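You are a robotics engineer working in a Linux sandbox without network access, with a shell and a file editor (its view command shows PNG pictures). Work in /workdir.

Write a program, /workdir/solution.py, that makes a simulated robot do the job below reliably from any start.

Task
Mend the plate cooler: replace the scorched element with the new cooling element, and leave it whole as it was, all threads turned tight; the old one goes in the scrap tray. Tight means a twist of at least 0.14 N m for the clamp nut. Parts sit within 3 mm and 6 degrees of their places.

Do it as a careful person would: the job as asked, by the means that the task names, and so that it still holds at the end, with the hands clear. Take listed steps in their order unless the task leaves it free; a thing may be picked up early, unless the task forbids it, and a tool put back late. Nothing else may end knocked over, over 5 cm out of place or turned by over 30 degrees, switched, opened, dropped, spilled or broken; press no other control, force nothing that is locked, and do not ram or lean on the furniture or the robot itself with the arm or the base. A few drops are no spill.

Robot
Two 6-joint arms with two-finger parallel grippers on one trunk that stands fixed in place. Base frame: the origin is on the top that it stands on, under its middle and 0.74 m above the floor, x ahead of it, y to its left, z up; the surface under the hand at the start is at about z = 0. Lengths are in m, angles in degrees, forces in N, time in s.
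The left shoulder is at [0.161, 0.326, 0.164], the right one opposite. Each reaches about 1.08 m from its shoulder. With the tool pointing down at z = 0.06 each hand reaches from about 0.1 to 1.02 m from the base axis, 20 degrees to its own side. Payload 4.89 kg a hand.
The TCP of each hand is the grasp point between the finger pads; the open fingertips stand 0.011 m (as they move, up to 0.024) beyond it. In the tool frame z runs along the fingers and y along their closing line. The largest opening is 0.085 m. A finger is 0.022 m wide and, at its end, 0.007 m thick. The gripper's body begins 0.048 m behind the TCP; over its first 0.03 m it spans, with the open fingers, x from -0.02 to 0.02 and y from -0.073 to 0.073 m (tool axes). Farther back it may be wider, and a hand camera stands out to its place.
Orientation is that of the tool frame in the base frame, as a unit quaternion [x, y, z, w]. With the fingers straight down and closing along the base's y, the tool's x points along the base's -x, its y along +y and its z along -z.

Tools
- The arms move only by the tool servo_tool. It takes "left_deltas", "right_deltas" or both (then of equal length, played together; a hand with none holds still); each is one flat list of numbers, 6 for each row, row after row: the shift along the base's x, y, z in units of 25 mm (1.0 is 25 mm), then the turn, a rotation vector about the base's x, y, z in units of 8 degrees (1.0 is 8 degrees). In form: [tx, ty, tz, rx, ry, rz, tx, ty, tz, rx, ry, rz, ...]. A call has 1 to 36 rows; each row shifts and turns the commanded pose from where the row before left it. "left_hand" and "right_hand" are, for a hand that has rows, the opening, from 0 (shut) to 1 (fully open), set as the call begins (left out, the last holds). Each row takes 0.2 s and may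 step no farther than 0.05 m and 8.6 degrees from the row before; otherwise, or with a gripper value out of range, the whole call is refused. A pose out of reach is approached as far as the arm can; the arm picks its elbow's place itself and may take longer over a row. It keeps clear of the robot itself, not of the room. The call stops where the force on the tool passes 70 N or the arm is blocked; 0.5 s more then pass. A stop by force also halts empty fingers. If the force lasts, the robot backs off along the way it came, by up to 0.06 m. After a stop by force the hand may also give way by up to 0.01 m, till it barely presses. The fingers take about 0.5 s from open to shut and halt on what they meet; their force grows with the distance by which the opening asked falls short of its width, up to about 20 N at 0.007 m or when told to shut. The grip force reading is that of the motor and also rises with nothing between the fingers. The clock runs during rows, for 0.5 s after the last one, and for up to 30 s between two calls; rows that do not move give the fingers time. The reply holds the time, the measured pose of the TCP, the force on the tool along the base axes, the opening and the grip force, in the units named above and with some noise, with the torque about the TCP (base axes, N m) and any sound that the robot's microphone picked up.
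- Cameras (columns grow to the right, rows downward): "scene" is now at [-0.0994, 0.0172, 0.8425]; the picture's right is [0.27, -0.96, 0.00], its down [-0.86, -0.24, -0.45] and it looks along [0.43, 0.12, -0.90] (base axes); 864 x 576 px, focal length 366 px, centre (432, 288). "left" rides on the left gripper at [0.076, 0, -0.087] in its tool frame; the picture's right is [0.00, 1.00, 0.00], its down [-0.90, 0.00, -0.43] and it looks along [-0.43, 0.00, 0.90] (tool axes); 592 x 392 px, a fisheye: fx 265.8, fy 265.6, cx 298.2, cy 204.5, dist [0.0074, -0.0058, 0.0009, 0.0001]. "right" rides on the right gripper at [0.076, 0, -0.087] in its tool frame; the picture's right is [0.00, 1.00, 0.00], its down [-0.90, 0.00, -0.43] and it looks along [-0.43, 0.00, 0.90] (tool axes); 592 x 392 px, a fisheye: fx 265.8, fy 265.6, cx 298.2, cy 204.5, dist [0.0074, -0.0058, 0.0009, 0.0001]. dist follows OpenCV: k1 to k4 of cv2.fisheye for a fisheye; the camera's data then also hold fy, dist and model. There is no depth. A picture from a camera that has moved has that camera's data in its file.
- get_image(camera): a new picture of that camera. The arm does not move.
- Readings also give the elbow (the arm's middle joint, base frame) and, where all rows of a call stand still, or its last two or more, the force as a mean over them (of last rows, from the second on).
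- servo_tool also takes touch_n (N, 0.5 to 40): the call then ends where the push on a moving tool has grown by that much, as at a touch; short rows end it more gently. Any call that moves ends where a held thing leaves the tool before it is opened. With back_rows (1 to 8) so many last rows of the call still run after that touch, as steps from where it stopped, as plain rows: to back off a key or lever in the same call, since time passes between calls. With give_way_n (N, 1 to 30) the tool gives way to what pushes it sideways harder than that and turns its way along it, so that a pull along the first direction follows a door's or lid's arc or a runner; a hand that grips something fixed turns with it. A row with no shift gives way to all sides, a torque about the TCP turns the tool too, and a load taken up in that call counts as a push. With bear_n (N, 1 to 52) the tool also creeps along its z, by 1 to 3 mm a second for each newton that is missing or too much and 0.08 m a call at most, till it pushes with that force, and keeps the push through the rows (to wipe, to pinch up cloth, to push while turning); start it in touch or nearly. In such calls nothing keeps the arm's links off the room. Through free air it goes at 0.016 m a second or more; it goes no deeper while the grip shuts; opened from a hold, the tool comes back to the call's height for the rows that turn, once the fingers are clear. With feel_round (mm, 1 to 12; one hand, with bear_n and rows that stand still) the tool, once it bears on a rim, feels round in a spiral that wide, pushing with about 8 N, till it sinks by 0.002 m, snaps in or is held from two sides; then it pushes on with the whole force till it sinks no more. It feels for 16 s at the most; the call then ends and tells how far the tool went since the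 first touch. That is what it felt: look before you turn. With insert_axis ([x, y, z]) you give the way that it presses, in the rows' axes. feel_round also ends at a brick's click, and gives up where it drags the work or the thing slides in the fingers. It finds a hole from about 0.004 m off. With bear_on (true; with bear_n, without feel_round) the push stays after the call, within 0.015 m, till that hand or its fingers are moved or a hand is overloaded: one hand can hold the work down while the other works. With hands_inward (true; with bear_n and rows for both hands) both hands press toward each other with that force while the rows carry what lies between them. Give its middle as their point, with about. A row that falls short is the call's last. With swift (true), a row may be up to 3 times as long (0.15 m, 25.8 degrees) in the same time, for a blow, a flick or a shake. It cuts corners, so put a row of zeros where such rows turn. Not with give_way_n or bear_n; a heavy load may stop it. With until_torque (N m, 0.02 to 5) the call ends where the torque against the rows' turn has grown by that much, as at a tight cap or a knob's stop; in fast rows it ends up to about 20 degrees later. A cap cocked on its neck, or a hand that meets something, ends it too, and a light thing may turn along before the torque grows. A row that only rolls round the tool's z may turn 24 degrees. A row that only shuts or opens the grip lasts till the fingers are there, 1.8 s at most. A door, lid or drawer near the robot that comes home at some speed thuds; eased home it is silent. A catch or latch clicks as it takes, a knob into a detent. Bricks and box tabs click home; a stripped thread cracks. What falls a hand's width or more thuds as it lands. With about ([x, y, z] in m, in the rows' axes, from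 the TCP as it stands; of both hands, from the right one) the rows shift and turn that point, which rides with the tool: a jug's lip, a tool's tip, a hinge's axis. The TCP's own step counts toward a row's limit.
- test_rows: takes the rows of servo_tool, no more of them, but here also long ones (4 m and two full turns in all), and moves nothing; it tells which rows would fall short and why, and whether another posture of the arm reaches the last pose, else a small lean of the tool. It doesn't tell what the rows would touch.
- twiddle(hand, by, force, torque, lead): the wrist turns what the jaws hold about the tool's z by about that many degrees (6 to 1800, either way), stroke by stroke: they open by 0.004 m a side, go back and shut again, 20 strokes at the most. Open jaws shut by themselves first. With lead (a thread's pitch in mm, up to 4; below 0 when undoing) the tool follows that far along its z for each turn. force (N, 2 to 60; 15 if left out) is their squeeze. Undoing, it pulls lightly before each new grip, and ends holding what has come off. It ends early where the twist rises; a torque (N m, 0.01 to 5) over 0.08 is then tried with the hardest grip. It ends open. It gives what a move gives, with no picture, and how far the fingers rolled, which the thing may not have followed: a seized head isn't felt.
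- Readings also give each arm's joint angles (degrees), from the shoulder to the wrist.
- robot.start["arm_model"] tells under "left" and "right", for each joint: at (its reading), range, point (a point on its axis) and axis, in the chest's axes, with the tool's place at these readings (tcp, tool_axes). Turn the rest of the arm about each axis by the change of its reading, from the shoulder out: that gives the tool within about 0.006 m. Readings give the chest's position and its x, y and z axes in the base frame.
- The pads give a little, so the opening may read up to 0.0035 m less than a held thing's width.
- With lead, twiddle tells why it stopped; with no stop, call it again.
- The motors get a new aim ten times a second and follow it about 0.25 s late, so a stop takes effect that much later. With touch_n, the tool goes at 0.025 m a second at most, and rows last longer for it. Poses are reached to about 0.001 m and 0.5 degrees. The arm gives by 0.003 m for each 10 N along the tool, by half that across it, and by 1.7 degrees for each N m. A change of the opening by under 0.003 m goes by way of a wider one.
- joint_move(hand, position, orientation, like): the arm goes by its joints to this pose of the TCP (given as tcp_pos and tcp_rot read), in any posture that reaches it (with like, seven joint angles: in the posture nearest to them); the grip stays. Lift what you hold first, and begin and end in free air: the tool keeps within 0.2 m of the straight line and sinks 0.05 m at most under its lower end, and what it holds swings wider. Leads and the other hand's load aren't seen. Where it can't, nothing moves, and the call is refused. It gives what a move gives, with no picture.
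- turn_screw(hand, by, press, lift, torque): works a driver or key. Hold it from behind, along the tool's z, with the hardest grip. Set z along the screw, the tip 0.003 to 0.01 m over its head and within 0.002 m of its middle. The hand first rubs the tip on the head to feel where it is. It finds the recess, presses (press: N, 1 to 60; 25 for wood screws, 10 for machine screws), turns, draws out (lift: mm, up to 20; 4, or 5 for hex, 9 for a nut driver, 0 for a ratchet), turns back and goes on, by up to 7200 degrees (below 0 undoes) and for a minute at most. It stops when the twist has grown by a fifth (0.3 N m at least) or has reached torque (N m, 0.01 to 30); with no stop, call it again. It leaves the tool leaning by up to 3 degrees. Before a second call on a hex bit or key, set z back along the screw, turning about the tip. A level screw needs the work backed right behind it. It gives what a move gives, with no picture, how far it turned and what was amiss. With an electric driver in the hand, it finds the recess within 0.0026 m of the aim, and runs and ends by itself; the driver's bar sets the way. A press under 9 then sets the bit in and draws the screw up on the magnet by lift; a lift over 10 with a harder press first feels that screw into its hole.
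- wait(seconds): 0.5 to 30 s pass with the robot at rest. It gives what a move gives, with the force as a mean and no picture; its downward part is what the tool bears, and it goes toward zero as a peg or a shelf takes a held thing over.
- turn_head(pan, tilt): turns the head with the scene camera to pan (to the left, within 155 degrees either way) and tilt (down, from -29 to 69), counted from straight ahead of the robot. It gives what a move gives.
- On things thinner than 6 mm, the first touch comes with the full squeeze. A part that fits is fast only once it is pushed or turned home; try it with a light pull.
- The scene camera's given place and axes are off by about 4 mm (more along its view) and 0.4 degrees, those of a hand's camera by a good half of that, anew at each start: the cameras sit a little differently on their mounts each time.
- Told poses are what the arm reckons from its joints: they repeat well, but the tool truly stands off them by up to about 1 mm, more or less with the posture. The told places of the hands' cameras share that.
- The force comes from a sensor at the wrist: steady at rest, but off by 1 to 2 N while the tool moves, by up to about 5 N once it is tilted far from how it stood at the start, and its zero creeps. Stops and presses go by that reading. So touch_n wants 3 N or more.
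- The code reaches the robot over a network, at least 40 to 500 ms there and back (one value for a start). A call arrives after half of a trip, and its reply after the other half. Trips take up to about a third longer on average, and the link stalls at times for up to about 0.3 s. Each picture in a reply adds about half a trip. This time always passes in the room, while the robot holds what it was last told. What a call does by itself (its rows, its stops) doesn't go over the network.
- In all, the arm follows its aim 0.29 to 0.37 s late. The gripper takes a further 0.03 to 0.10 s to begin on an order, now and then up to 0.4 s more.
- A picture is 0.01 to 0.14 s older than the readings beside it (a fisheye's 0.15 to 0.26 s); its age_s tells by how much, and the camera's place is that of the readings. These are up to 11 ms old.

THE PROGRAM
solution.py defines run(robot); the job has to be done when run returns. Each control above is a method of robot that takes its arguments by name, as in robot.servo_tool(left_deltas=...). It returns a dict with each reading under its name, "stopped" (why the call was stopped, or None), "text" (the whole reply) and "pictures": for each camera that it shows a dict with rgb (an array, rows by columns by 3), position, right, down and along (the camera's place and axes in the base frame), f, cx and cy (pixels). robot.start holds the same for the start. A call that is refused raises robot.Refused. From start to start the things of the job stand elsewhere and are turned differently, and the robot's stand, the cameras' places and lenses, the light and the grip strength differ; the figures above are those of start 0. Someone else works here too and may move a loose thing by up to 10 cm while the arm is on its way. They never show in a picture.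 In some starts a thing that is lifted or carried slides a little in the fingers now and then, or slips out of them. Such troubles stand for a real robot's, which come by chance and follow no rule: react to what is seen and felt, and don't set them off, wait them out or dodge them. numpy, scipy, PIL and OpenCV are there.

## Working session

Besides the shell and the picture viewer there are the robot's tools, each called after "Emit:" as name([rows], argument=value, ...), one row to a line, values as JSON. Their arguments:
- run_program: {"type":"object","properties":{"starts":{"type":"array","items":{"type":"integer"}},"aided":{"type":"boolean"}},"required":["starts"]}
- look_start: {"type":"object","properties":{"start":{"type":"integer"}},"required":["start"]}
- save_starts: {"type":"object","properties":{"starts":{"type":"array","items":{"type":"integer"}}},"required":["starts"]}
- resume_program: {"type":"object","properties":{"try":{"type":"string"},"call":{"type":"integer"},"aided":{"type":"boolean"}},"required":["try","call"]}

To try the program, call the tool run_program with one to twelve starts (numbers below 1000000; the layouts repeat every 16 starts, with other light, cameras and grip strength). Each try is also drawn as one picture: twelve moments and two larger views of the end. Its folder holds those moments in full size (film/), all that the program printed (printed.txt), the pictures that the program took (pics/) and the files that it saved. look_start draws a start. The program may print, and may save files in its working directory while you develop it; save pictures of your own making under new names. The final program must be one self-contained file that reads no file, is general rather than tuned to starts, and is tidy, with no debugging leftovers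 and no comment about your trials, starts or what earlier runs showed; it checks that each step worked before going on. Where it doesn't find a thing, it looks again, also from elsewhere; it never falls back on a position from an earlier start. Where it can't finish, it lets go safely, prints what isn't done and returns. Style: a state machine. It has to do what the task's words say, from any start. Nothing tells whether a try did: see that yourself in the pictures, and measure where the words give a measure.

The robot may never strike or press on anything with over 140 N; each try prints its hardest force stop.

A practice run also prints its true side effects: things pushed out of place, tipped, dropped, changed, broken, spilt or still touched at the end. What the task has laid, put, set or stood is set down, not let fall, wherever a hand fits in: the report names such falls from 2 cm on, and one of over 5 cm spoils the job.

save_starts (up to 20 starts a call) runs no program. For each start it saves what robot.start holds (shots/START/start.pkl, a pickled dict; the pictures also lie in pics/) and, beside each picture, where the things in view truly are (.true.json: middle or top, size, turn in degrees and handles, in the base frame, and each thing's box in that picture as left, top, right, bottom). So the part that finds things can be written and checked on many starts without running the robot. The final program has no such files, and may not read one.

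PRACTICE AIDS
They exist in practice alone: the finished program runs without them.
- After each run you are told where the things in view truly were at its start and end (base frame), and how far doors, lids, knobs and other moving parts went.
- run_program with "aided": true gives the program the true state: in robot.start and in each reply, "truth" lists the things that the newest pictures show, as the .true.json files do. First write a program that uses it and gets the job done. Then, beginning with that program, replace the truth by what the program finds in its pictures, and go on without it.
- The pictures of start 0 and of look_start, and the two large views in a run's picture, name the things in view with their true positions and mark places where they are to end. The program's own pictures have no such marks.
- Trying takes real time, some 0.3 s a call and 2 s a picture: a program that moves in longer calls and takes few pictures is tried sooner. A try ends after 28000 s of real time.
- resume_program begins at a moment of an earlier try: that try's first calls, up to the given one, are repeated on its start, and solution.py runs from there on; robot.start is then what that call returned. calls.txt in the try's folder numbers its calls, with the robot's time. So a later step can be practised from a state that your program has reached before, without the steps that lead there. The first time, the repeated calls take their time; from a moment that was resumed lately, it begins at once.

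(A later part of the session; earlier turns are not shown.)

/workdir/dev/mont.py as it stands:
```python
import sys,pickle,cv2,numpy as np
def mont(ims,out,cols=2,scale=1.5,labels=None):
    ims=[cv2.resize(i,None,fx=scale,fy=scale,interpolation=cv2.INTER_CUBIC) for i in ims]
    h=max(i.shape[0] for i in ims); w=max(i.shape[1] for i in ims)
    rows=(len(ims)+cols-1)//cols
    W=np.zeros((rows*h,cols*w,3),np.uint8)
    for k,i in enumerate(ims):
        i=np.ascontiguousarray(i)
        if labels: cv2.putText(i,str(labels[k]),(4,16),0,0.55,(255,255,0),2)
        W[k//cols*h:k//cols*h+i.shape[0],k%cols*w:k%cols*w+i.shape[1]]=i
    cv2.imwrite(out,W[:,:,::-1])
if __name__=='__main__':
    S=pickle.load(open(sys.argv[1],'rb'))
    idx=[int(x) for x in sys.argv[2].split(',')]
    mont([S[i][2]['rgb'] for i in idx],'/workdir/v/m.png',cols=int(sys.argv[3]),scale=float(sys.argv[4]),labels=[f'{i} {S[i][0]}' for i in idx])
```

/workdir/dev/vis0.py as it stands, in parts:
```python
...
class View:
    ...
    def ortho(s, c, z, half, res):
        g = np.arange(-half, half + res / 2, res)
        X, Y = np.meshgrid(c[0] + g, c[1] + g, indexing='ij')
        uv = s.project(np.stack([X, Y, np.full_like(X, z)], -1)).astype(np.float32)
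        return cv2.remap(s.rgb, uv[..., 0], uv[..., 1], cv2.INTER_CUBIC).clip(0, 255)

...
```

View /workdir/v/m1.png

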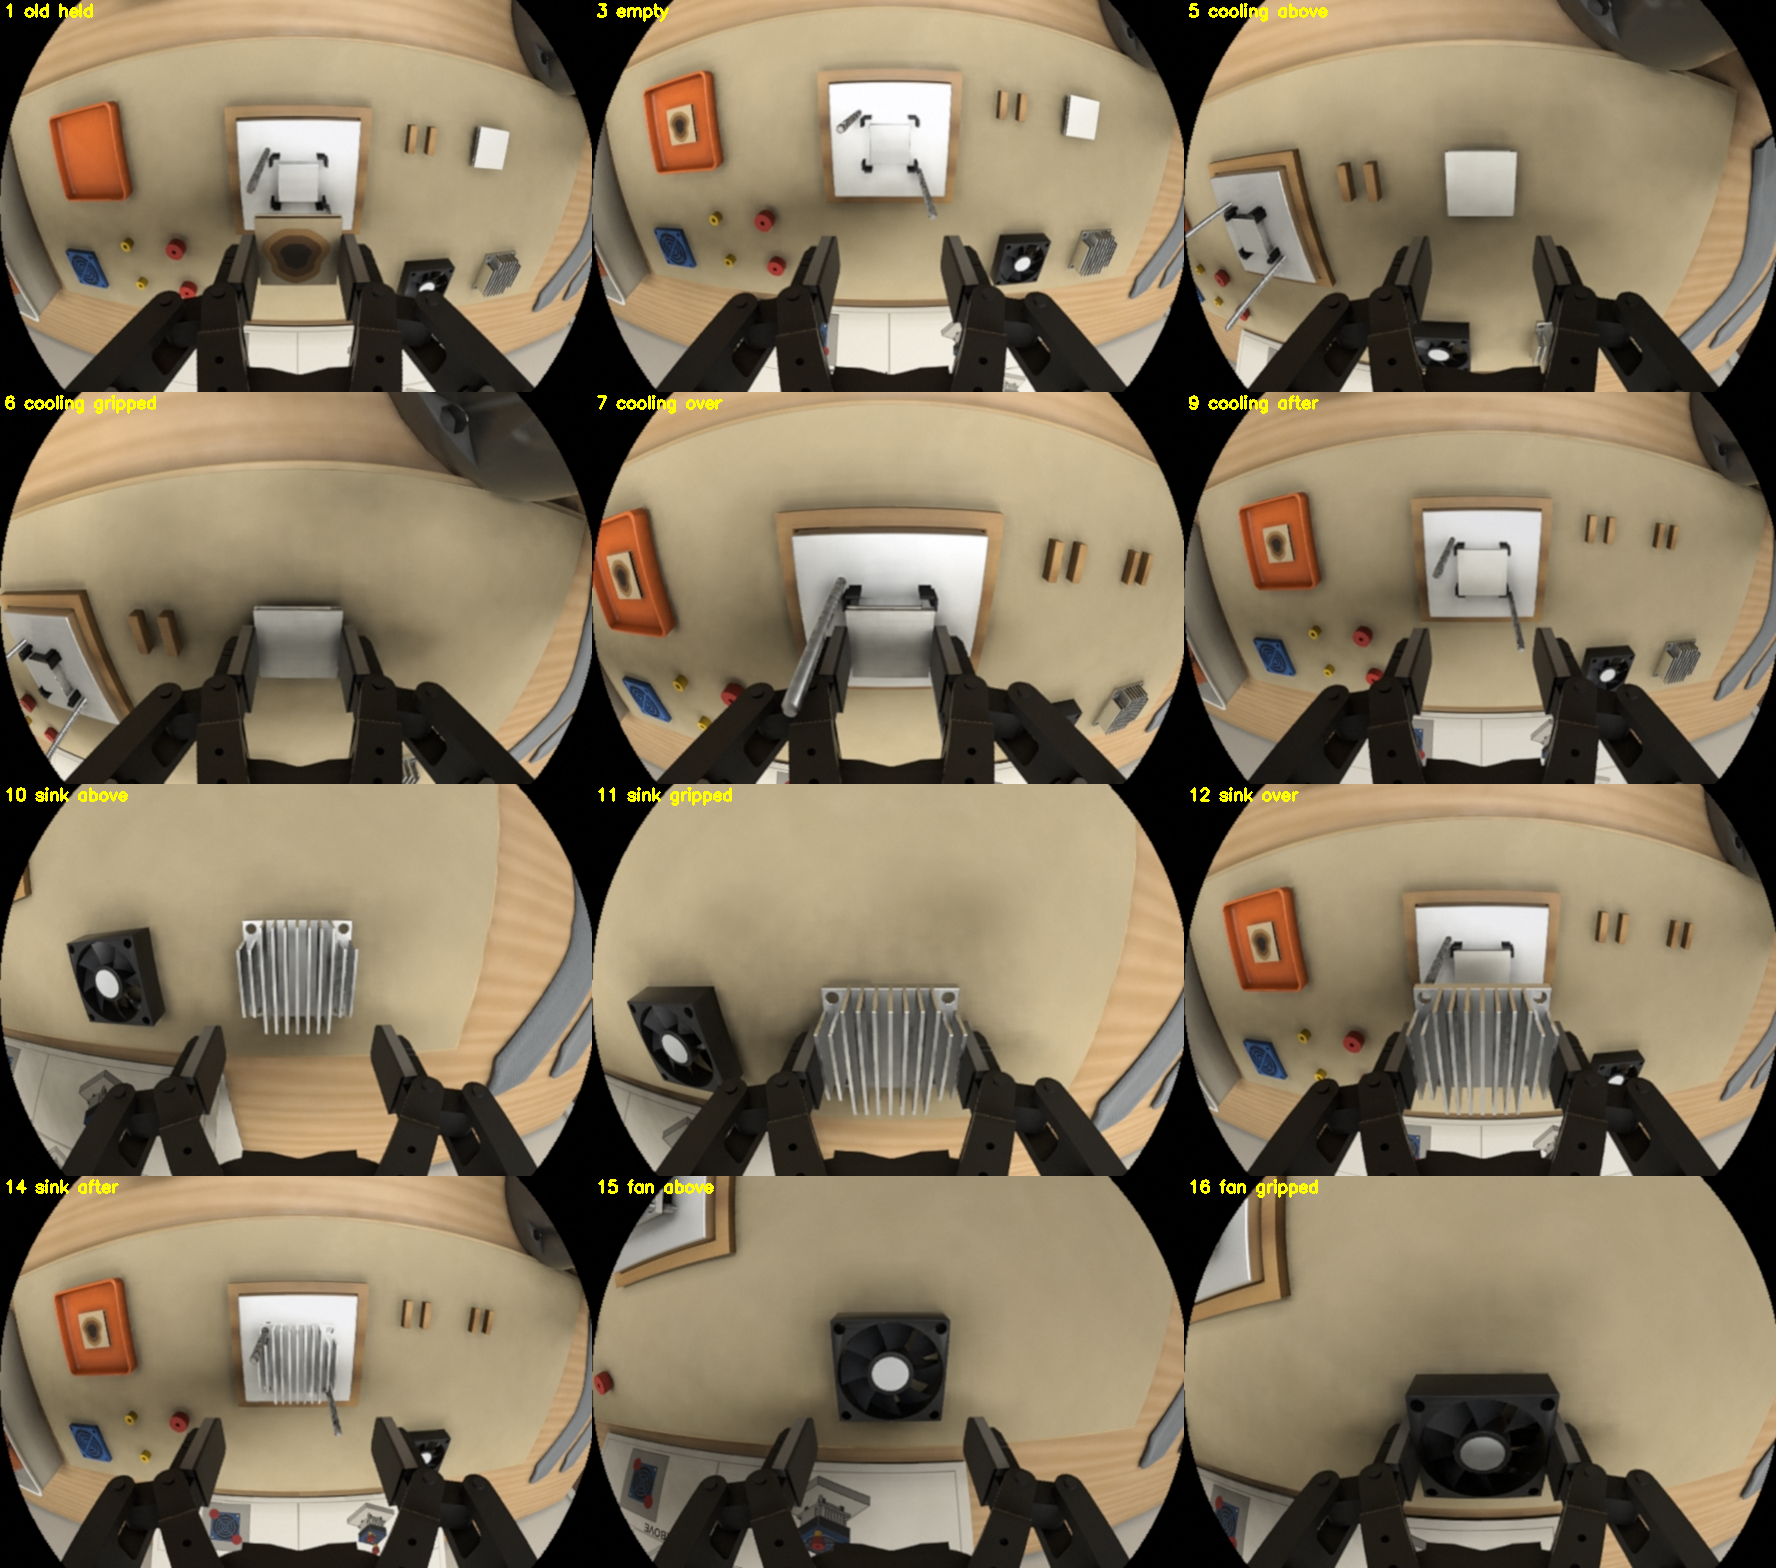

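View /workdir/v/m.png

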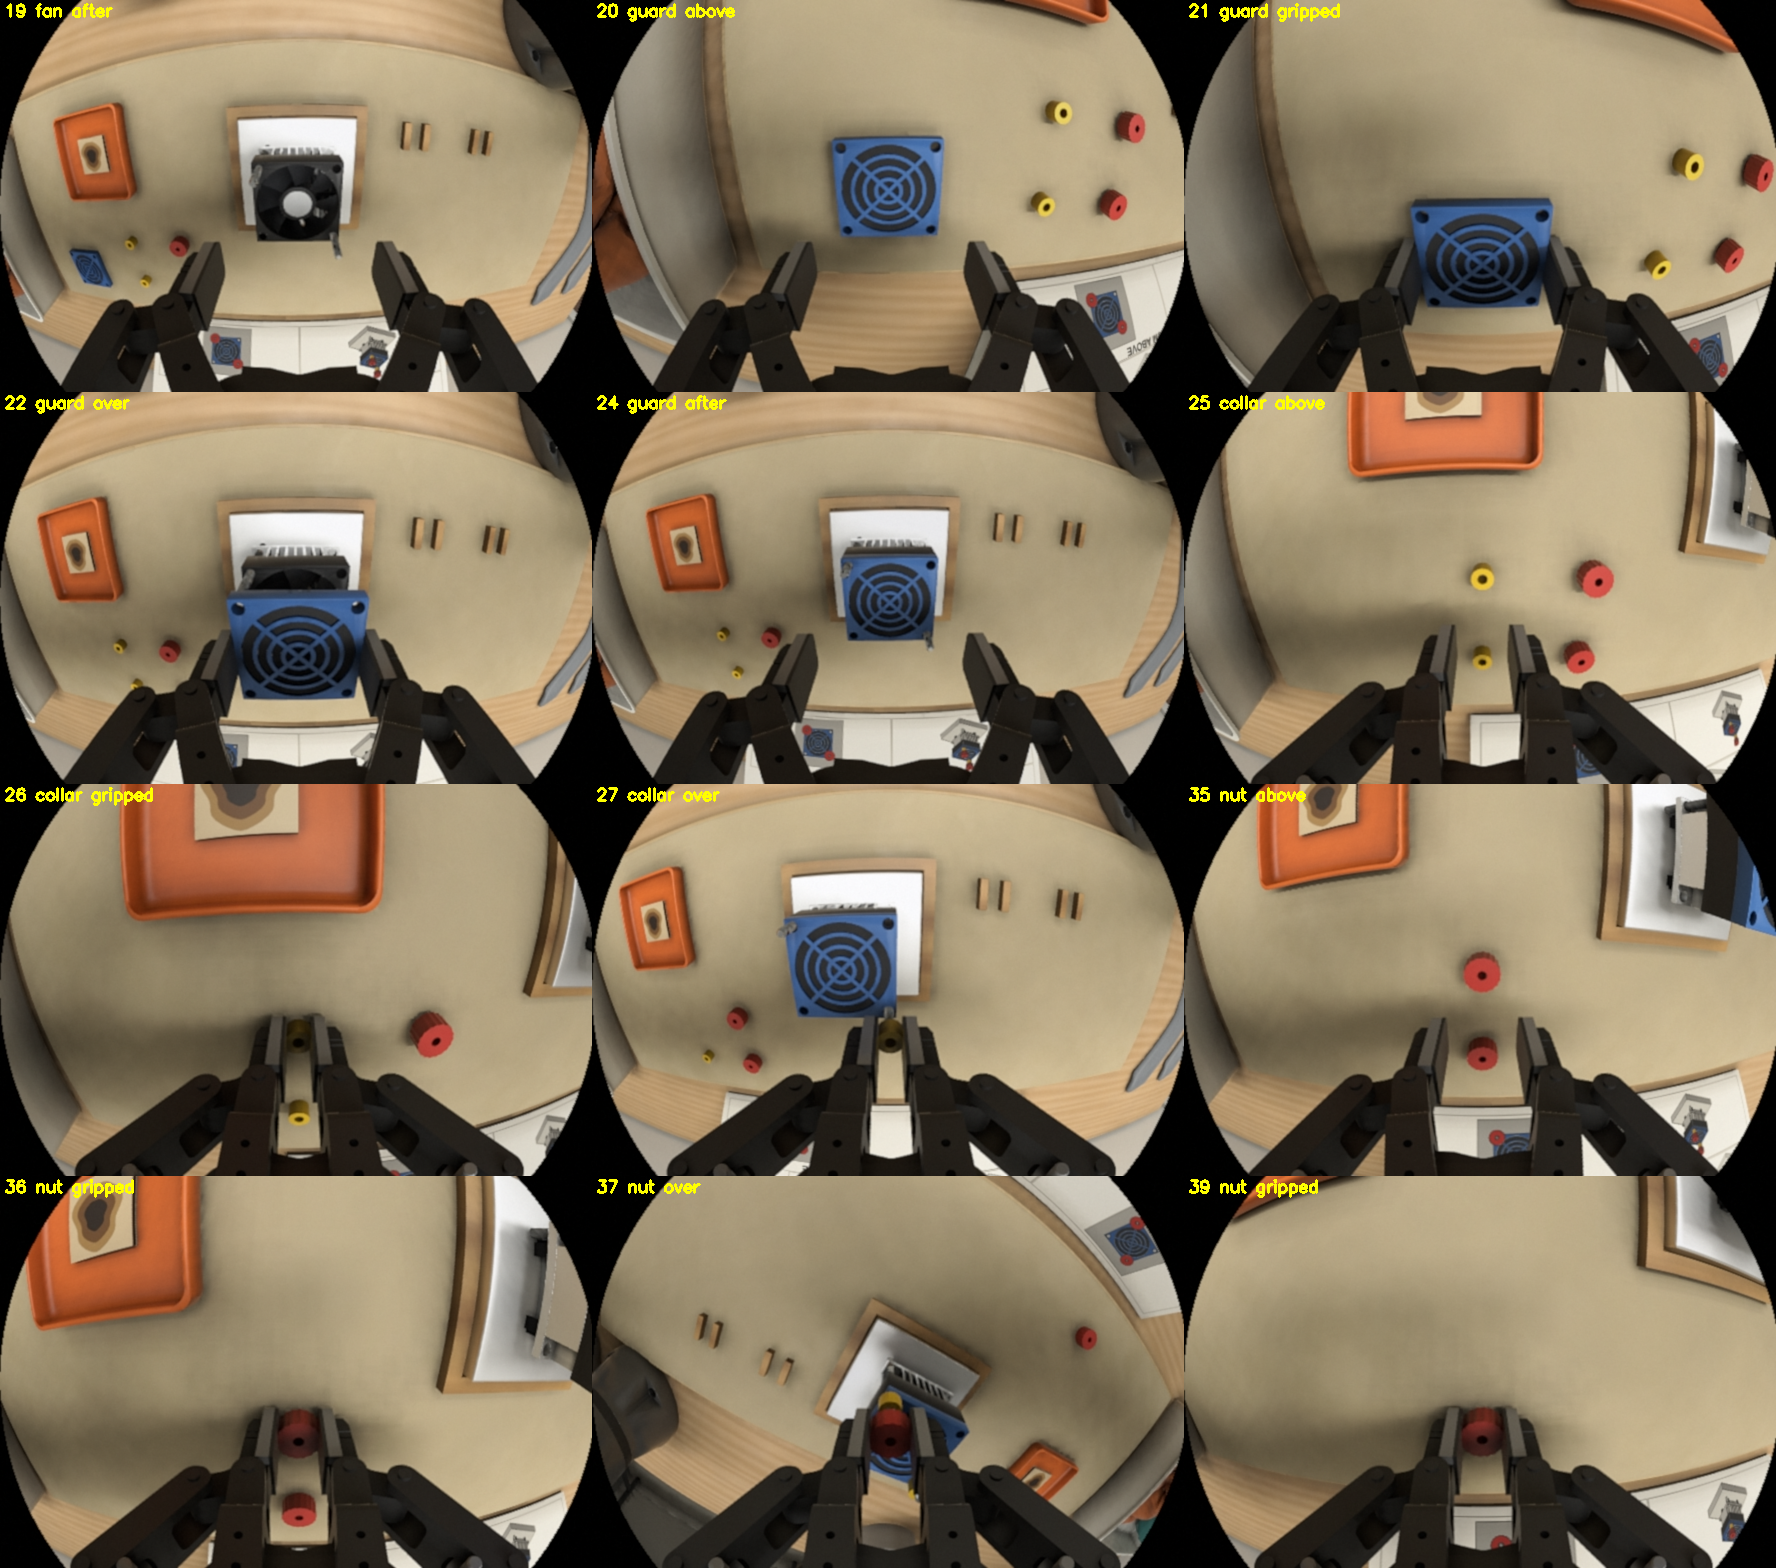

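```bash
cd /workdir; sed -n '/^def run/,$p' runs/008_start5/solution.py; echo ------; sed -n '/^def run/,$p' runs/007_start5/solution.py
```

```text
def run(robot):
    r = R(robot); r.q = ori(0); Z=[0]*6
    P, S = r.P, r.shot
    def T(name):
        return np.array([t['centre'] for t in r.last['truth'] if t['name']==name and 'centre' in t][0])
    c = np.array([0.2507, 0.12, 0])
    def precise(p, tag):
        aim = np.array(p, float)
        for i in range(4):
            r.rows([list(aim + [0, 0.003, 0.003] - r.p) + [0, 0, 0], [0, -0.0015, -0.0015, 0, 0, 0], [0, -0.0015, -0.0015, 0, 0, 0], Z])
            e = r.pose()[0] - p; P(tag + ' precise %s' % (e * 1000))
            if np.abs(e[:2]).max() < 0.00025: break
            aim[:2] -= e[:2]
    def put(xy, zt, op, tag):
        r.move([xy[0], xy[1], r.p[2]], ori(0))
        r.move([xy[0], xy[1], zt + 0.006], ori(0))
        r.move([xy[0], xy[1], zt - 0.004], ori(0), step=0.002, touch_n=3); P('put')
        r.grip(op); S(tag + ' down', tag)
        r.move([xy[0], xy[1], 0.16], ori(0))
    def pick(xy, z, op, tag, up=0.16):
        r.move([xy[0]+0.02, xy[1], r.p[2]], ori(0), opening=op)
        r.move([xy[0]+0.02, xy[1], z+0.04], ori(0), hold=1); S(tag + ' above', tag)
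        r.move([xy[0], xy[1], z+0.012]); precise([xy[0], xy[1], z+0.008], tag)
        r.move(r.p - [0, 0, 0.008], step=0.004); P('at ' + tag)
        r.grip(0.0); P('grip'); S(tag + ' gripped')
        r.move([r.p[0], r.p[1], up], step=0.015); P('up')
    def insert(xy, z_over, z_end, op, tag):
        r.move([xy[0], xy[1], r.p[2]]); r.move([xy[0], xy[1], z_over + 0.003]); precise([xy[0], xy[1], z_over], tag); S(tag + ' over', tag)
        r.move([r.p[0], r.p[1], z_end - 0.003], step=0.004, touch_n=4); P('insert %.1f' % (z_end * 1000))
        if r.p[2] > z_end + 0.003:
            r.rows([Z] * 3, bear_n=6, feel_round=3); P('feel'); r.sync()
            r.move([r.p[0], r.p[1], z_end - 0.003], ori(0), step=0.004, touch_n=4); P('insert')
        S(tag + ' in', tag, 'cold')
        if op: 
            r.grip(op); r.move([r.p[0], r.p[1], 0.16], ori(0), step=0.02); S(tag + ' after', tag)
    r.move(c + [0, 0, 0.075]); precise(c + [0, 0, 0.067], 'old')
    r.move(r.p - [0, 0, 0.008], step=0.002, touch_n=4); P('at old')
    r.grip(0.0); P('grip'); S('old gripped')
    r.move([r.p[0], r.p[1], 0.15], step=0.015); S('old held', 'scorched', 'cold')
    put([0.22, -0.1], 0.015 + 0.0227, 0.6, 'scorched')
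    r.move(c + [0.03, 0, 0.16], hold=1); S('empty')
    r.move(c + [0.076, 0, 0.15], hold=1); S('empty')
    r.move(c + [0.076, 0, 0.16])
    pick([0.215, 0.31], 0.0205 + 0.0222, 0.6, 'cooling')
    insert(c, 0.0365 + 0.0222 + 0.008, 0.0365 + 0.0222, 0.6, 'cooling')
    for name, xy, z0, tip in (('sink', (0.38, 0.39), 0.041, 0.0415), ('fan', (0.3805, 0.27), 0.065, 0.067), ('guard', (0.3805, -0.18), 0.085, 0.0865)):
        zz = tip - z0 + ext(0.059)
        pick(xy, 0.011 + zz, 0.85, name, 0.145)
        insert(c, 0.115 + zz, z0 + zz, 0.85, name)
    for s, xy in ((1, (0.331, -0.08)), (-1, (0.391, -0.08))):
        pick(xy, 0.011 + 0.0255, 0.3, 'collar')
        insert(c + [s * 0.025, s * 0.025, 0], 0.115 + 0.0255, 0.1195, 0.3, 'collar')
    for s, xy in ((1, (0.331, -0.011)), (-1, (0.391, -0.011))):
        pick(xy, 0.011 + 0.026, 0.4, 'nut')
        n = c + [s * 0.025, s * 0.025, 0]
        r.move([n[0], n[1], r.p[2]]); r.roll(210)
        r.move([n[0], n[1], 0.144]); precise([n[0], n[1], 0.141], 'nut'); S('nut over', 'nut')
        r.move([r.p[0], r.p[1], 0.13], step=0.002, touch_n=3); P('nut touch'); print(tru(r.last, 'nut'))
        r.move(r.p - [0, 0, 0.001]); P('press')
        for i in range(10):
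            r.roll(-320, until_torque=0.08); P('stroke'); print(tru(r.last, 'nut'))
            if r.last['stopped']: break
            if i == 0:
                r.rows([[0,0,0.003,0,0,0], Z, Z, Z]); P('pull'); r.rows([[0,0,-0.002,0,0,0]])
            r.move(r.p - [0, 0, 0.00062]); r.roll(320, opening=0.36, pre=1); r.grip(0.2); P('shut')
        r.upd(robot.twiddle(hand='right', by=180, force=20, torque=0.2, lead=0.7)); r.sync(); P('twiddle'); print(tru(r.last, 'nut'))
        r.move(r.p + [0, 0, 0.03])
        yaw = (r.q * DOWN.inv()).as_rotvec(degrees=True)[2]; j = r.last['right_joint angles']; print(yaw, j)
        r.roll(j[6] - j[0]); r.move(r.p, ori(0))
    r.save()
    print('\n' * 3000)
------
def run(robot):
    r = R(robot); r.q = ori(0); Z=[0]*6
    c = np.array([t['centre'] for t in robot.start['truth'] if t['name']=='heat sink'][0]); c[2]=0
    park_left(r, 135)
    r.shot('scene', cam='scene')
    P, S = r.P, r.shot
    def put(xy, zt, op, tag, name):
        r.move([xy[0], xy[1], r.p[2]], ori(0))
        r.move([xy[0], xy[1], zt + 0.006], ori(0))
        r.move([xy[0], xy[1], zt - 0.004], ori(0), step=0.002, touch_n=3); P('put')
        r.grip(op); S(tag + ' down', name)
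        r.move([xy[0] + 0.02, xy[1], 0.075], ori(0), hold=1); S(tag + ' above')
        r.move([xy[0] + 0.02, xy[1], 0.16], ori(0))
    r.move(c + [0.03, 0, 0.17], ori(0), opening=0.4); P('a')
    for i in range(2): r.rows([Z]); P('still')
    for d in (0.0002, 0.0002, 0.0002, -0.0002, -0.0002, -0.0005, -0.0005):
        r.rows([[d, d, d, 0, 0, 0]]); P(f'step {d}')
    S('top')
    for yaw in (-90, 0, 90, 180):
        r.roll(-90 if yaw == -90 else 90)
        r.move(c + Rot.from_euler('z', yaw, degrees=True).apply([0.03, 0, 0.15]), ori(yaw), hold=1); P('cal'); S('cal')
    r.roll(-180)
    for k, s in enumerate((-1, 1)):
        n = c + [s * 0.025, s * 0.025, 0.131]
        r.move(n + [0, 0, 0.03], ori(0), opening=0.36, hold=1)
        r.move(n, ori(0), step=0.01, hold=2); P('at nut')
        r.roll(-110)
        for i in range(10):
            r.grip(0.0); P('shut')
            r.roll(320, tail=[[0,0,0.002,0,0,0], Z, Z, Z]); P('pull'); print(tru(r.last,'nut', 'cold'))
            if r.last['right_wrist_force'][2] > -1.5:
                r.rows([[0,0,0.002,0,0,0], Z, Z, Z]); P('pull2')
                if r.last['right_wrist_force'][2] > -1.5: break
            n = n + [0, 0, 0.00062]
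            r.move(n)
            r.roll(-320, opening=0.36, pre=1)
        r.move(r.p + [0, 0, 0.025], step=0.01); P('lifted')
        r.roll(-210); S('nut held', 'nut')
        put(c[:2] + [0.14 - 0.06 * k, -0.13], 0.011 + 0.131 - 0.105, 0.4, 'nut', 'nut')
    r.move(c + [0.03, 0, 0.15], ori(0), opening=0.3, hold=1); S('top collars')
    for k, s in enumerate((-1, 1)):
        n = c + [s * 0.025, s * 0.025, 0.1195]
        r.move(n + [0, 0, 0.03], ori(0), opening=0.3, hold=1)
        r.move(n, ori(0), step=0.01, hold=2)
        r.grip(0.0); P('collar'); S('collar gripped')
        r.move(n + [0, 0, 0.035], ori(0), step=0.007); P('lift'); S('collar held', 'collar')
        put(c[:2] + [0.14 - 0.06 * k, -0.2], 0.011 + 0.1195 - 0.094, 0.3, 'collar', 'collar')
    for k, (name, z0, tip) in enumerate((('guard', 0.085, 0.0865), ('fan', 0.065, 0.067), ('sink', 0.041, 0.0415))):
        n = c + [0, 0, tip + ext(0.059)]
        r.move(c + [0.03, 0, 0.15], ori(0), opening=0.85, hold=1); S('top ' + name)
        r.move(c + [0, 0, 0.14], ori(0), hold=1)
        r.move(n, ori(0), step=0.01, hold=2, touch_n=10); P(name)
        r.grip(0.0); P(name); S(name + ' gripped')
        r.move(n + [0, 0, 0.112 - z0 + 0.003], ori(0), step=0.007, hold=2); P('lift'); S(name + ' held', name)
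        r.move(n + [0, 0, 0.112 - z0 + 0.015], ori(0)); S(name + ' held')
        put(c[:2] + [(0.13, -0.3), (0.13, 0.15), (0.13, 0.27)][k], 0.011 + n[2] - z0, 0.85, name, name)
    r.move(c + [0.03, 0, 0.15], ori(0), opening=0.6, hold=1); S('top element', 'element')
    r.move(c + [0.076, 0, 0.12], ori(0), opening=0.6, hold=1); S('top element')
    r.move(c + [0.0, 0, 0.15], ori(0))
    r.move(c + [0.0, 0, 0.09], ori(0), hold=1); S('top element')
    r.save()
    print('\n' * 3000)
```

```bash
cd /workdir; python - <<'E'
import json,pickle,numpy as np
for s in range(16):
    st=pickle.load(open(f'shots/{s}/start.pkl','rb'))
    T=json.load(open(f'shots/{s}/pics/000_scene.true.json'))['things']
    d={t['name']:t for t in T if 'centre' in t}
    f=lambda n:[(d[k]['centre'],d[k].get('yaw')) for k in d if n in k]
    print(s,'L',st['left_tcp_pos'],'R',st['right_tcp_pos'],'ch',st['chest position'],np.round(st['chest axes'][0],3),f('cold'),f('tray'),f('cooling'))
print(st.keys())
print(st['arm_model']['right'])
E
grep -n -i "nut\|twid" runs/008_start5/printed.txt | cut -c1-330 | tail -32
```

```text
0 L [0.438, 0.6308, 0.3776] R [0.3879, 0.0203, 0.3567] ch [0.0002, -0.0, 0.1638] [1. 0. 0.] [([0.3, 0.17, 0.062], -90.0)] [([0.27, -0.05, 0.02], -90.0)] [([0.265, 0.36, 0.022], -90.0)]
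1 L [0.44, 0.5916, 0.3747] R [0.4746, 0.0021, 0.3839] ch [-0.0001, -0.0, 0.164] [1. 0. 0.] [([0.3, 0.17, 0.062], -90.0)] [] [([0.265, 0.36, 0.022], -90.0)]
2 L [0.4584, 0.6445, 0.3341] R [0.5616, 0.0067, 0.3226] ch [0.0001, -0.0001, 0.164] [1. 0. 0.] [([0.3, 0.17, 0.062], -90.0)] [([0.27, -0.05, 0.02], -90.0)] [([0.265, 0.36, 0.022], -90.0)]
3 L [0.5081, 0.5142, 0.3689] R [0.4747, -0.0154, 0.3881] ch [-0.0, -0.0001, 0.164] [1. 0. 0.] [([0.3, 0.12, 0.062], -90.0)] [([0.27, -0.1, 0.02], -90.0)] [([0.265, 0.31, 0.022], -90.0)]
4 L [0.4038, 0.5209, 0.3546] R [0.5604, 0.0289, 0.3206] ch [0.0001, 0.0, 0.164] [1. 0. 0.] [([0.3, 0.17, 0.062], -90.0)] [([0.27, -0.05, 0.02], -90.0)] [([0.265, 0.36, 0.022], -90.0)]
5 L [0.4934, 0.5003, 0.3626] R [0.5128, -0.282, 0.2717] ch [-0.0, 0.0001, 0.1639] [1. 0. 0.] [] [([0.22, -0.1, 0.02], -90.0)] [([0.215, 0.31, 0.022], -90.0)]
6 L [0.4258, 0.5757, 0.3029] R [0.3832, 0.0626, 0.3358] ch [-0.0, -0.0, 0.164] [1. 0. 0.] [([0.3, 0.17, 0.062], -90.0)] [([0.27, -0.05, 0.02], -90.0)] [([0.265, 0.36, 0.022], -90.0)]
7 L [0.4303, 0.4322, 0.2953] R [0.513, -0.2821, 0.2958] ch [0.0, -0.0, 0.164] [1. 0. 0.] [] [([0.22, -0.1, 0.02], -90.0)] [([0.215, 0.31, 0.022], -90.0)]
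8 L [0.3415, 0.5324, 0.3767] R [0.4716, 0.0546, 0.3922] ch [0.0, 0.0, 0.1639] [1. 0. 0.] [([0.3, 0.17, 0.062], -90.0)] [([0.27, -0.05, 0.02], -90.0)] [([0.265, 0.36, 0.022], -90.0)]
9 L [0.3505, 0.4864, 0.3128] R [0.3844, 0.0534, 0.3631] ch [-0.0002, -0.0, 0.1641] [1. 0. 0.] [([0.3, 0.17, 0.062], -90.0)] [([0.27, -0.05, 0.02], -90.0)] [([0.265, 0.36, 0.022], -90.0)]
10 L [0.3974, 0.5357, 0.3758] R [0.388, 0.0164, 0.331] ch [0.0002, 0.0, 0.1642] [1. 0. 0.] [([0.3, 0.17, 0.062], -90.0)] [([0.27, -0.05, 0.02], -90.0)] [([0.265, 0.36, 0.022], -90.0)]
11 L [0.4076, 0.5026, 0.3424] R [0.5603, 0.0229, 0.303] ch [-0.0001, -0.0002, 0.164] [1. 0. 0.] [([0.3, 0.17, 0.062], -90.0)] [([0.27, -0.05, 0.02], -90.0)] [([0.265, 0.36, 0.022], -90.0)]
12 L [0.4148, 0.4423, 0.3887] R [0.4739, 0.0256, 0.386] ch [0.0001, -0.0002, 0.1641] [1. 0. 0.] [([0.3, 0.17, 0.062], -90.0)] [([0.27, -0.05, 0.02], -90.0)] [([0.265, 0.36, 0.022], -90.0)]
13 L [0.4258, 0.5737, 0.3205] R [0.3883, 0.0212, 0.3745] ch [0.0, 0.0002, 0.164] [1. 0. 0.] [([0.3, 0.17, 0.062], -90.0)] [([0.27, -0.05, 0.02], -90.0)] [([0.265, 0.36, 0.022], -90.0)]
14 L [0.5184, 0.548, 0.3967] R [0.5606, 0.0237, 0.3058] ch [0.0001, 0.0, 0.164] [1. 0. 0.] [([0.3, 0.17, 0.062], -90.0)] [([0.27, -0.05, 0.02], -90.0)] [([0.265, 0.36, 0.022], -90.0)]
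15 L [0.3545, 0.4939, 0.3067] R [0.3865, 0.0429, 0.3278] ch [0.0001, -0.0, 0.1641] [1. 0. 0.] [([0.3, 0.17, 0.062], -90.0)] [([0.27, -0.05, 0.02], -90.0)] [([0.265, 0.36, 0.022], -90.0)]
dict_keys(['stopped', 'text', 'clock', 'left_tcp_pos', 'left_tcp_rot', 'left_wrist_force', 'left_wrist_torque', 'left_opening', 'left_gripper_force', 'left_joint angles', 'left_elbow', 'right_tcp_pos', 'right_tcp_rot', 'right_wrist_force', 'right_wrist_torque', 'right_opening', 'right_gripper_force', 'right_joint angles', 'right_elbow', 'chest position', 'chest axes', 'head pan, tilt', 'pictures', 'arm_model'])
{'at': [41.1, 7.94, 0.0, 84.25, 92.11, 89.99, 41.14], 'range': [[-170.0, 170.0], [-95.0, 112.0], [0.0, 0.0], [2.0, 164.0], [-66.0, 273.0], [-170.0, 170.0], [-175.0, 175.0]], 'point': [[0.06, -0.42, 0.0], [-0.0307, -0.316, 0.0], [-0.0307, -0.316, 0.0], [0.0996, -0.3761, 0.421], [0.3948, -0.1186, 0.406], [0.3113, -0.0229, 0.406], [0.3866, 0.0427, 0.3058]], 'axis': [[0.0, 0.0, 1.0], [-0.6574, 0.7536, 0.0], [0.0, 0.0, 0.0], [-0.6574, 0.7536, 0.0], [0.6574, -0.7536, 0.0], [-0.7536, -0.6574, 0.0014], [-0.0012, -0.0007, -1.0]], 'slides': [False, False, False, False, False, False, False], 'tcp': [0.3864, 0.0426, 0.1638], 'tool_axes': [[-1.0, 0.0007, 0.0012], [0.0007, 1.0, -0.0007], [-0.0012, -0.0007, -1.0]]}
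106:220 nut precise [0.3 0.4 0.4] t=586.1 p=[276.  145.4 141.4] e=[-0.3  0.3  0.4] er=[-0.14  0.08 -0.34] F=[-0.5, 0.7, 0.0] T=[-0.13, -0.08, 0.0] o=0.0195 g=22.6 st= []
107:221 nut precise [-0.7  0.1  0.1] t=587.7 p=[275.  145.1 141.1] e=[-1.   0.4  0.1] er=[-0.14  0.08 -0.34] F=[-0.2, 0.4, -0.2] T=[-0.07, -0.03, 0.0] o=0.0195 g=22.7 st= []
108:223 nut precise [ 0.2  0.2 -0.1] t=589.2 p=[275.9 145.2 140.9] e=[-0.8  0.6 -0.1] er=[-0.14  0.08 -0.34] F=[0.0, 0.5, 0.1] T=[-0.08, 0.0, 0.01] o=0.0195 g=22.8 st= []
109:    nut over [('clamp nut', [0.275, 0.145, 0.123], -36.0, 0), ('clamp nut', [0.391, -0.011, 0.019], 116.0, 0)]
110:226 nut touch t=591.2 p=[276.  144.8 135.2] e=[-0.7  0.2  0. ] er=[-0.25  0.05 -0.34] F=[-0.1, 1.0, 0.7] T=[-0.17, 0.03, 0.01] o=0.0195 g=22.3 st=stopped in row 6 (right hand): the force on the tool changed by as much as was asked; the  []
111:[('clamp nut', [0.276, 0.145, 0.118], -36.0, 0), ('clamp nut', [0.391, -0.011, 0.019], 116.0, 0)]
114:[('clamp nut', [0.276, 0.145, 0.117], 3.0, 0), ('clamp nut', [0.391, -0.011, 0.019], 116.0, 0)]
118:[('clamp nut', [0.275, 0.145, 0.117], 48.0, 0), ('clamp nut', [0.391, -0.011, 0.019], 116.0, 0)]
121:[('clamp nut', [0.276, 0.145, 0.116], 93.0, 0), ('clamp nut', [0.391, -0.011, 0.019], 116.0, 0)]
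124:[('clamp nut', [0.276, 0.145, 0.115], 137.0, 0), ('clamp nut', [0.391, -0.011, 0.019], 116.0, 0)]
127:[('clamp nut', [0.276, 0.145, 0.114], -177.0, 0), ('clamp nut', [0.391, -0.011, 0.019], 116.0, 0)]
130:[('clamp nut', [0.276, 0.145, 0.114], -132.0, 0), ('clamp nut', [0.391, -0.011, 0.019], 116.0, 0)]
133:[('clamp nut', [0.276, 0.145, 0.113], -32.0, 0), ('clamp nut', [0.391, -0.011, 0.019], 116.0, 0)]
134:381 twiddle t=695.4 p=[275.3 144.4 130.4] e=[0. 0. 0.] er=[0. 0. 0.] F=[-0.2, 0.3, -0.7] T=[-0.06, -0.03, 0.01] o=0.0296 g=0.0 st=the twist at the wrist rose to the torque asked for ['fingers rolled: 66.0', 'strokes: 3', 'stopped: the twist at the wrist rose to the torque asked for']
135:[('clamp nut', [0.275, 0.145, 0.113], -132.0, 0), ('clamp nut', [0.391, -0.011, 0.019], 116.0, 0)]
137:    nut above [('clamp nut', [0.275, 0.145, 0.113], -132.0, 0), ('clamp nut', [0.391, -0.011, 0.019], 116.0, 0)]
138:387 nut precise [0.2 0.1 0. ] t=705.1 p=[391.2 -10.9  45. ] e=[0.2 0.1 0. ] er=[ 0.23  0.11 -0.  ] F=[-0.7, 0.2, -0.3] T=[-0.03, -0.1, 0.02] o=0.0336 g=0.0 st= []
139:388 at nut t=706.3 p=[391.1 -10.8  36.6] e=[ 0.1  0.2 -0.4] er=[ 0.23  0.11 -0.  ] F=[-0.6, 0.6, -0.1] T=[-0.08, -0.09, 0.03] o=0.0336 g=0.1 st= []
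142:400 nut precise [ 0.4 -0.2  0.7] t=717.5 p=[226.1  94.8 141.7] e=[ 0.4 -0.2  0.7] er=[-0.11 -0.03 -0.09] F=[-0.3, 1.0, -0.3] T=[-0.15, -0.04, 0.03] o=0.0192 g=22.5 st= []
143:401 nut precise [0.4 0.1 0.6] t=719.1 p=[226.1  95.1 141.6] e=[ 0.8 -0.1  0.6] er=[-0.11 -0.03 -0.09] F=[0.1, 1.0, -0.4] T=[-0.14, 0.02, 0.02] o=0.0192 g=23.0 st= []
144:402 nut precise [-0.7  0.4  0.5] t=720.6 p=[225.   95.4 141.5] e=[0.1 0.3 0.5] er=[ 0.   -0.   -0.09] F=[-0.3, 0.8, -0.5] T=[-0.13, -0.04, 0.01] o=0.0192 g=23.2 st= []
145:404 nut precise [ 0.4 -0.4  0.4] t=722.2 p=[226.1  94.6 141.4] e=[ 0.5 -0.1  0.4] er=[-0.11 -0.03 -0.09] F=[-0.2, 0.7, -0.2] T=[-0.11, -0.03, 0.02] o=0.0192 g=23.1 st= []
146:    nut over [('clamp nut', [0.275, 0.145, 0.113], -132.0, 0), ('clamp nut', [0.226, 0.095, 0.128], -37.0, 0)]
147:407 nut touch t=724.6 p=[225.7  94.5 131.4] e=[ 0.1 -0.2  0. ] er=[ 0.   -0.   -0.09] F=[0.2, 0.3, 0.1] T=[-0.06, 0.03, 0.02] o=0.0192 g=22.7 st=stopped in row 6 (right hand): the force on the tool changed by as much as was asked; the  []
148:[('clamp nut', [0.276, 0.145, 0.113], -131.0, 0), ('clamp nut', [0.226, 0.095, 0.118], -37.0, 0)]
151:[('clamp nut', [0.276, 0.145, 0.113], -131.0, 0), ('clamp nut', [0.226, 0.095, 0.117], 3.0, 0)]
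155:[('clamp nut', [0.276, 0.145, 0.113], -131.0, 0), ('clamp nut', [0.226, 0.095, 0.116], 47.0, 0)]
158:[('clamp nut', [0.276, 0.145, 0.113], -131.0, 0), ('clamp nut', [0.226, 0.095, 0.116], 93.0, 0)]
161:[('clamp nut', [0.276, 0.145, 0.113], -131.0, 0), ('clamp nut', [0.226, 0.095, 0.115], 138.0, 0)]
164:[('clamp nut', [0.275, 0.145, 0.113], -131.0, 0), ('clamp nut', [0.226, 0.095, 0.114], -56.0, 0)]
165:524 twiddle t=797.5 p=[225.7  94.3 128.2] e=[0. 0. 0.] er=[0. 0. 0.] F=[-0.3, 1.3, -0.6] T=[-0.19, -0.05, 0.01] o=0.0291 g=0.0 st= ['fingers rolled: 180.0', 'strokes: 3']
166:[('clamp nut', [0.276, 0.145, 0.113], -131.0, 0), ('clamp nut', [0.226, 0.094, 0.114], 125.0, 0)]
```

```bash
cd /workdir; cat > dev/t3.py <<'E'
import sys; sys.path.insert(0,'dev')
from vis0 import *
from mont import mont
ims=[]
for st,c in ((0,(0.3,0.17)),(1,(0.3,0.17)),(3,(0.3,0.12)),(5,(0.25,0.12)),(9,(0.3,0.17)),(14,(0.3,0.17))):
    S=pickle.load(open(f'runs/009_start{st}/shots.pkl','rb')); m=np.load(f'dev/mount_{st}.npy'); c=np.array(c)
    for idx in (0,1):
        v=View(S[idx][2],m if idx else None)
        def col(d,z,h=0.004): return np.median(v.ortho(c+d,z,h,0.001).reshape(-1,3),0)
        b=np.median([col(d,0.011,0.02) for d in ((0.1,0.1),(0.1,-0.1),(0.03,0.15),(-0.03,-0.11),(0.12,0))],0)
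        def n(x): x=np.log((x+4)/(b+4)); return '%.2f %.2f %.2f'%(x[1],x[0]-x[1],x[2]-x[1])
        tray=(-0.03,-0.22) if st!=1 else (-0.134,0.023)
        print(st,idx,b,'| el',n(col((-0.035,0.19),0.025)),'| tray',n(col(tray,0.015,0.02)),'| nut',n(col((0.025,0.031),0.12,0.002)),'| wood',n(col((-0.17,-0.2),0,0.015)),'| guard',n(col((0.0,0.028),0.094,0.001)),'| dark board',n(col((0.13,-0.25),0.011,0.01)))
        if idx: ims.append(v.ortho(c+[0.03,0],0.011,0.45,0.0015)[170:430][::-1,::-1].astype(np.uint8))
mont(ims,'v/m.png',2,1)
E
python dev/t3.py
```

```text
Traceback (most recent call last):
  File "/workdir/dev/t3.py", line 6, in <module>
    S=pickle.load(open(f'runs/009_start{st}/shots.pkl','rb')); m=np.load(f'dev/mount_{st}.npy'); c=np.array(c)
                                                                 ~~~~~~~^^^^^^^^^^^^^^^^^^^^^^^
FileNotFoundError: [Errno 2] No such file or directory: 'dev/mount_0.npy'
```

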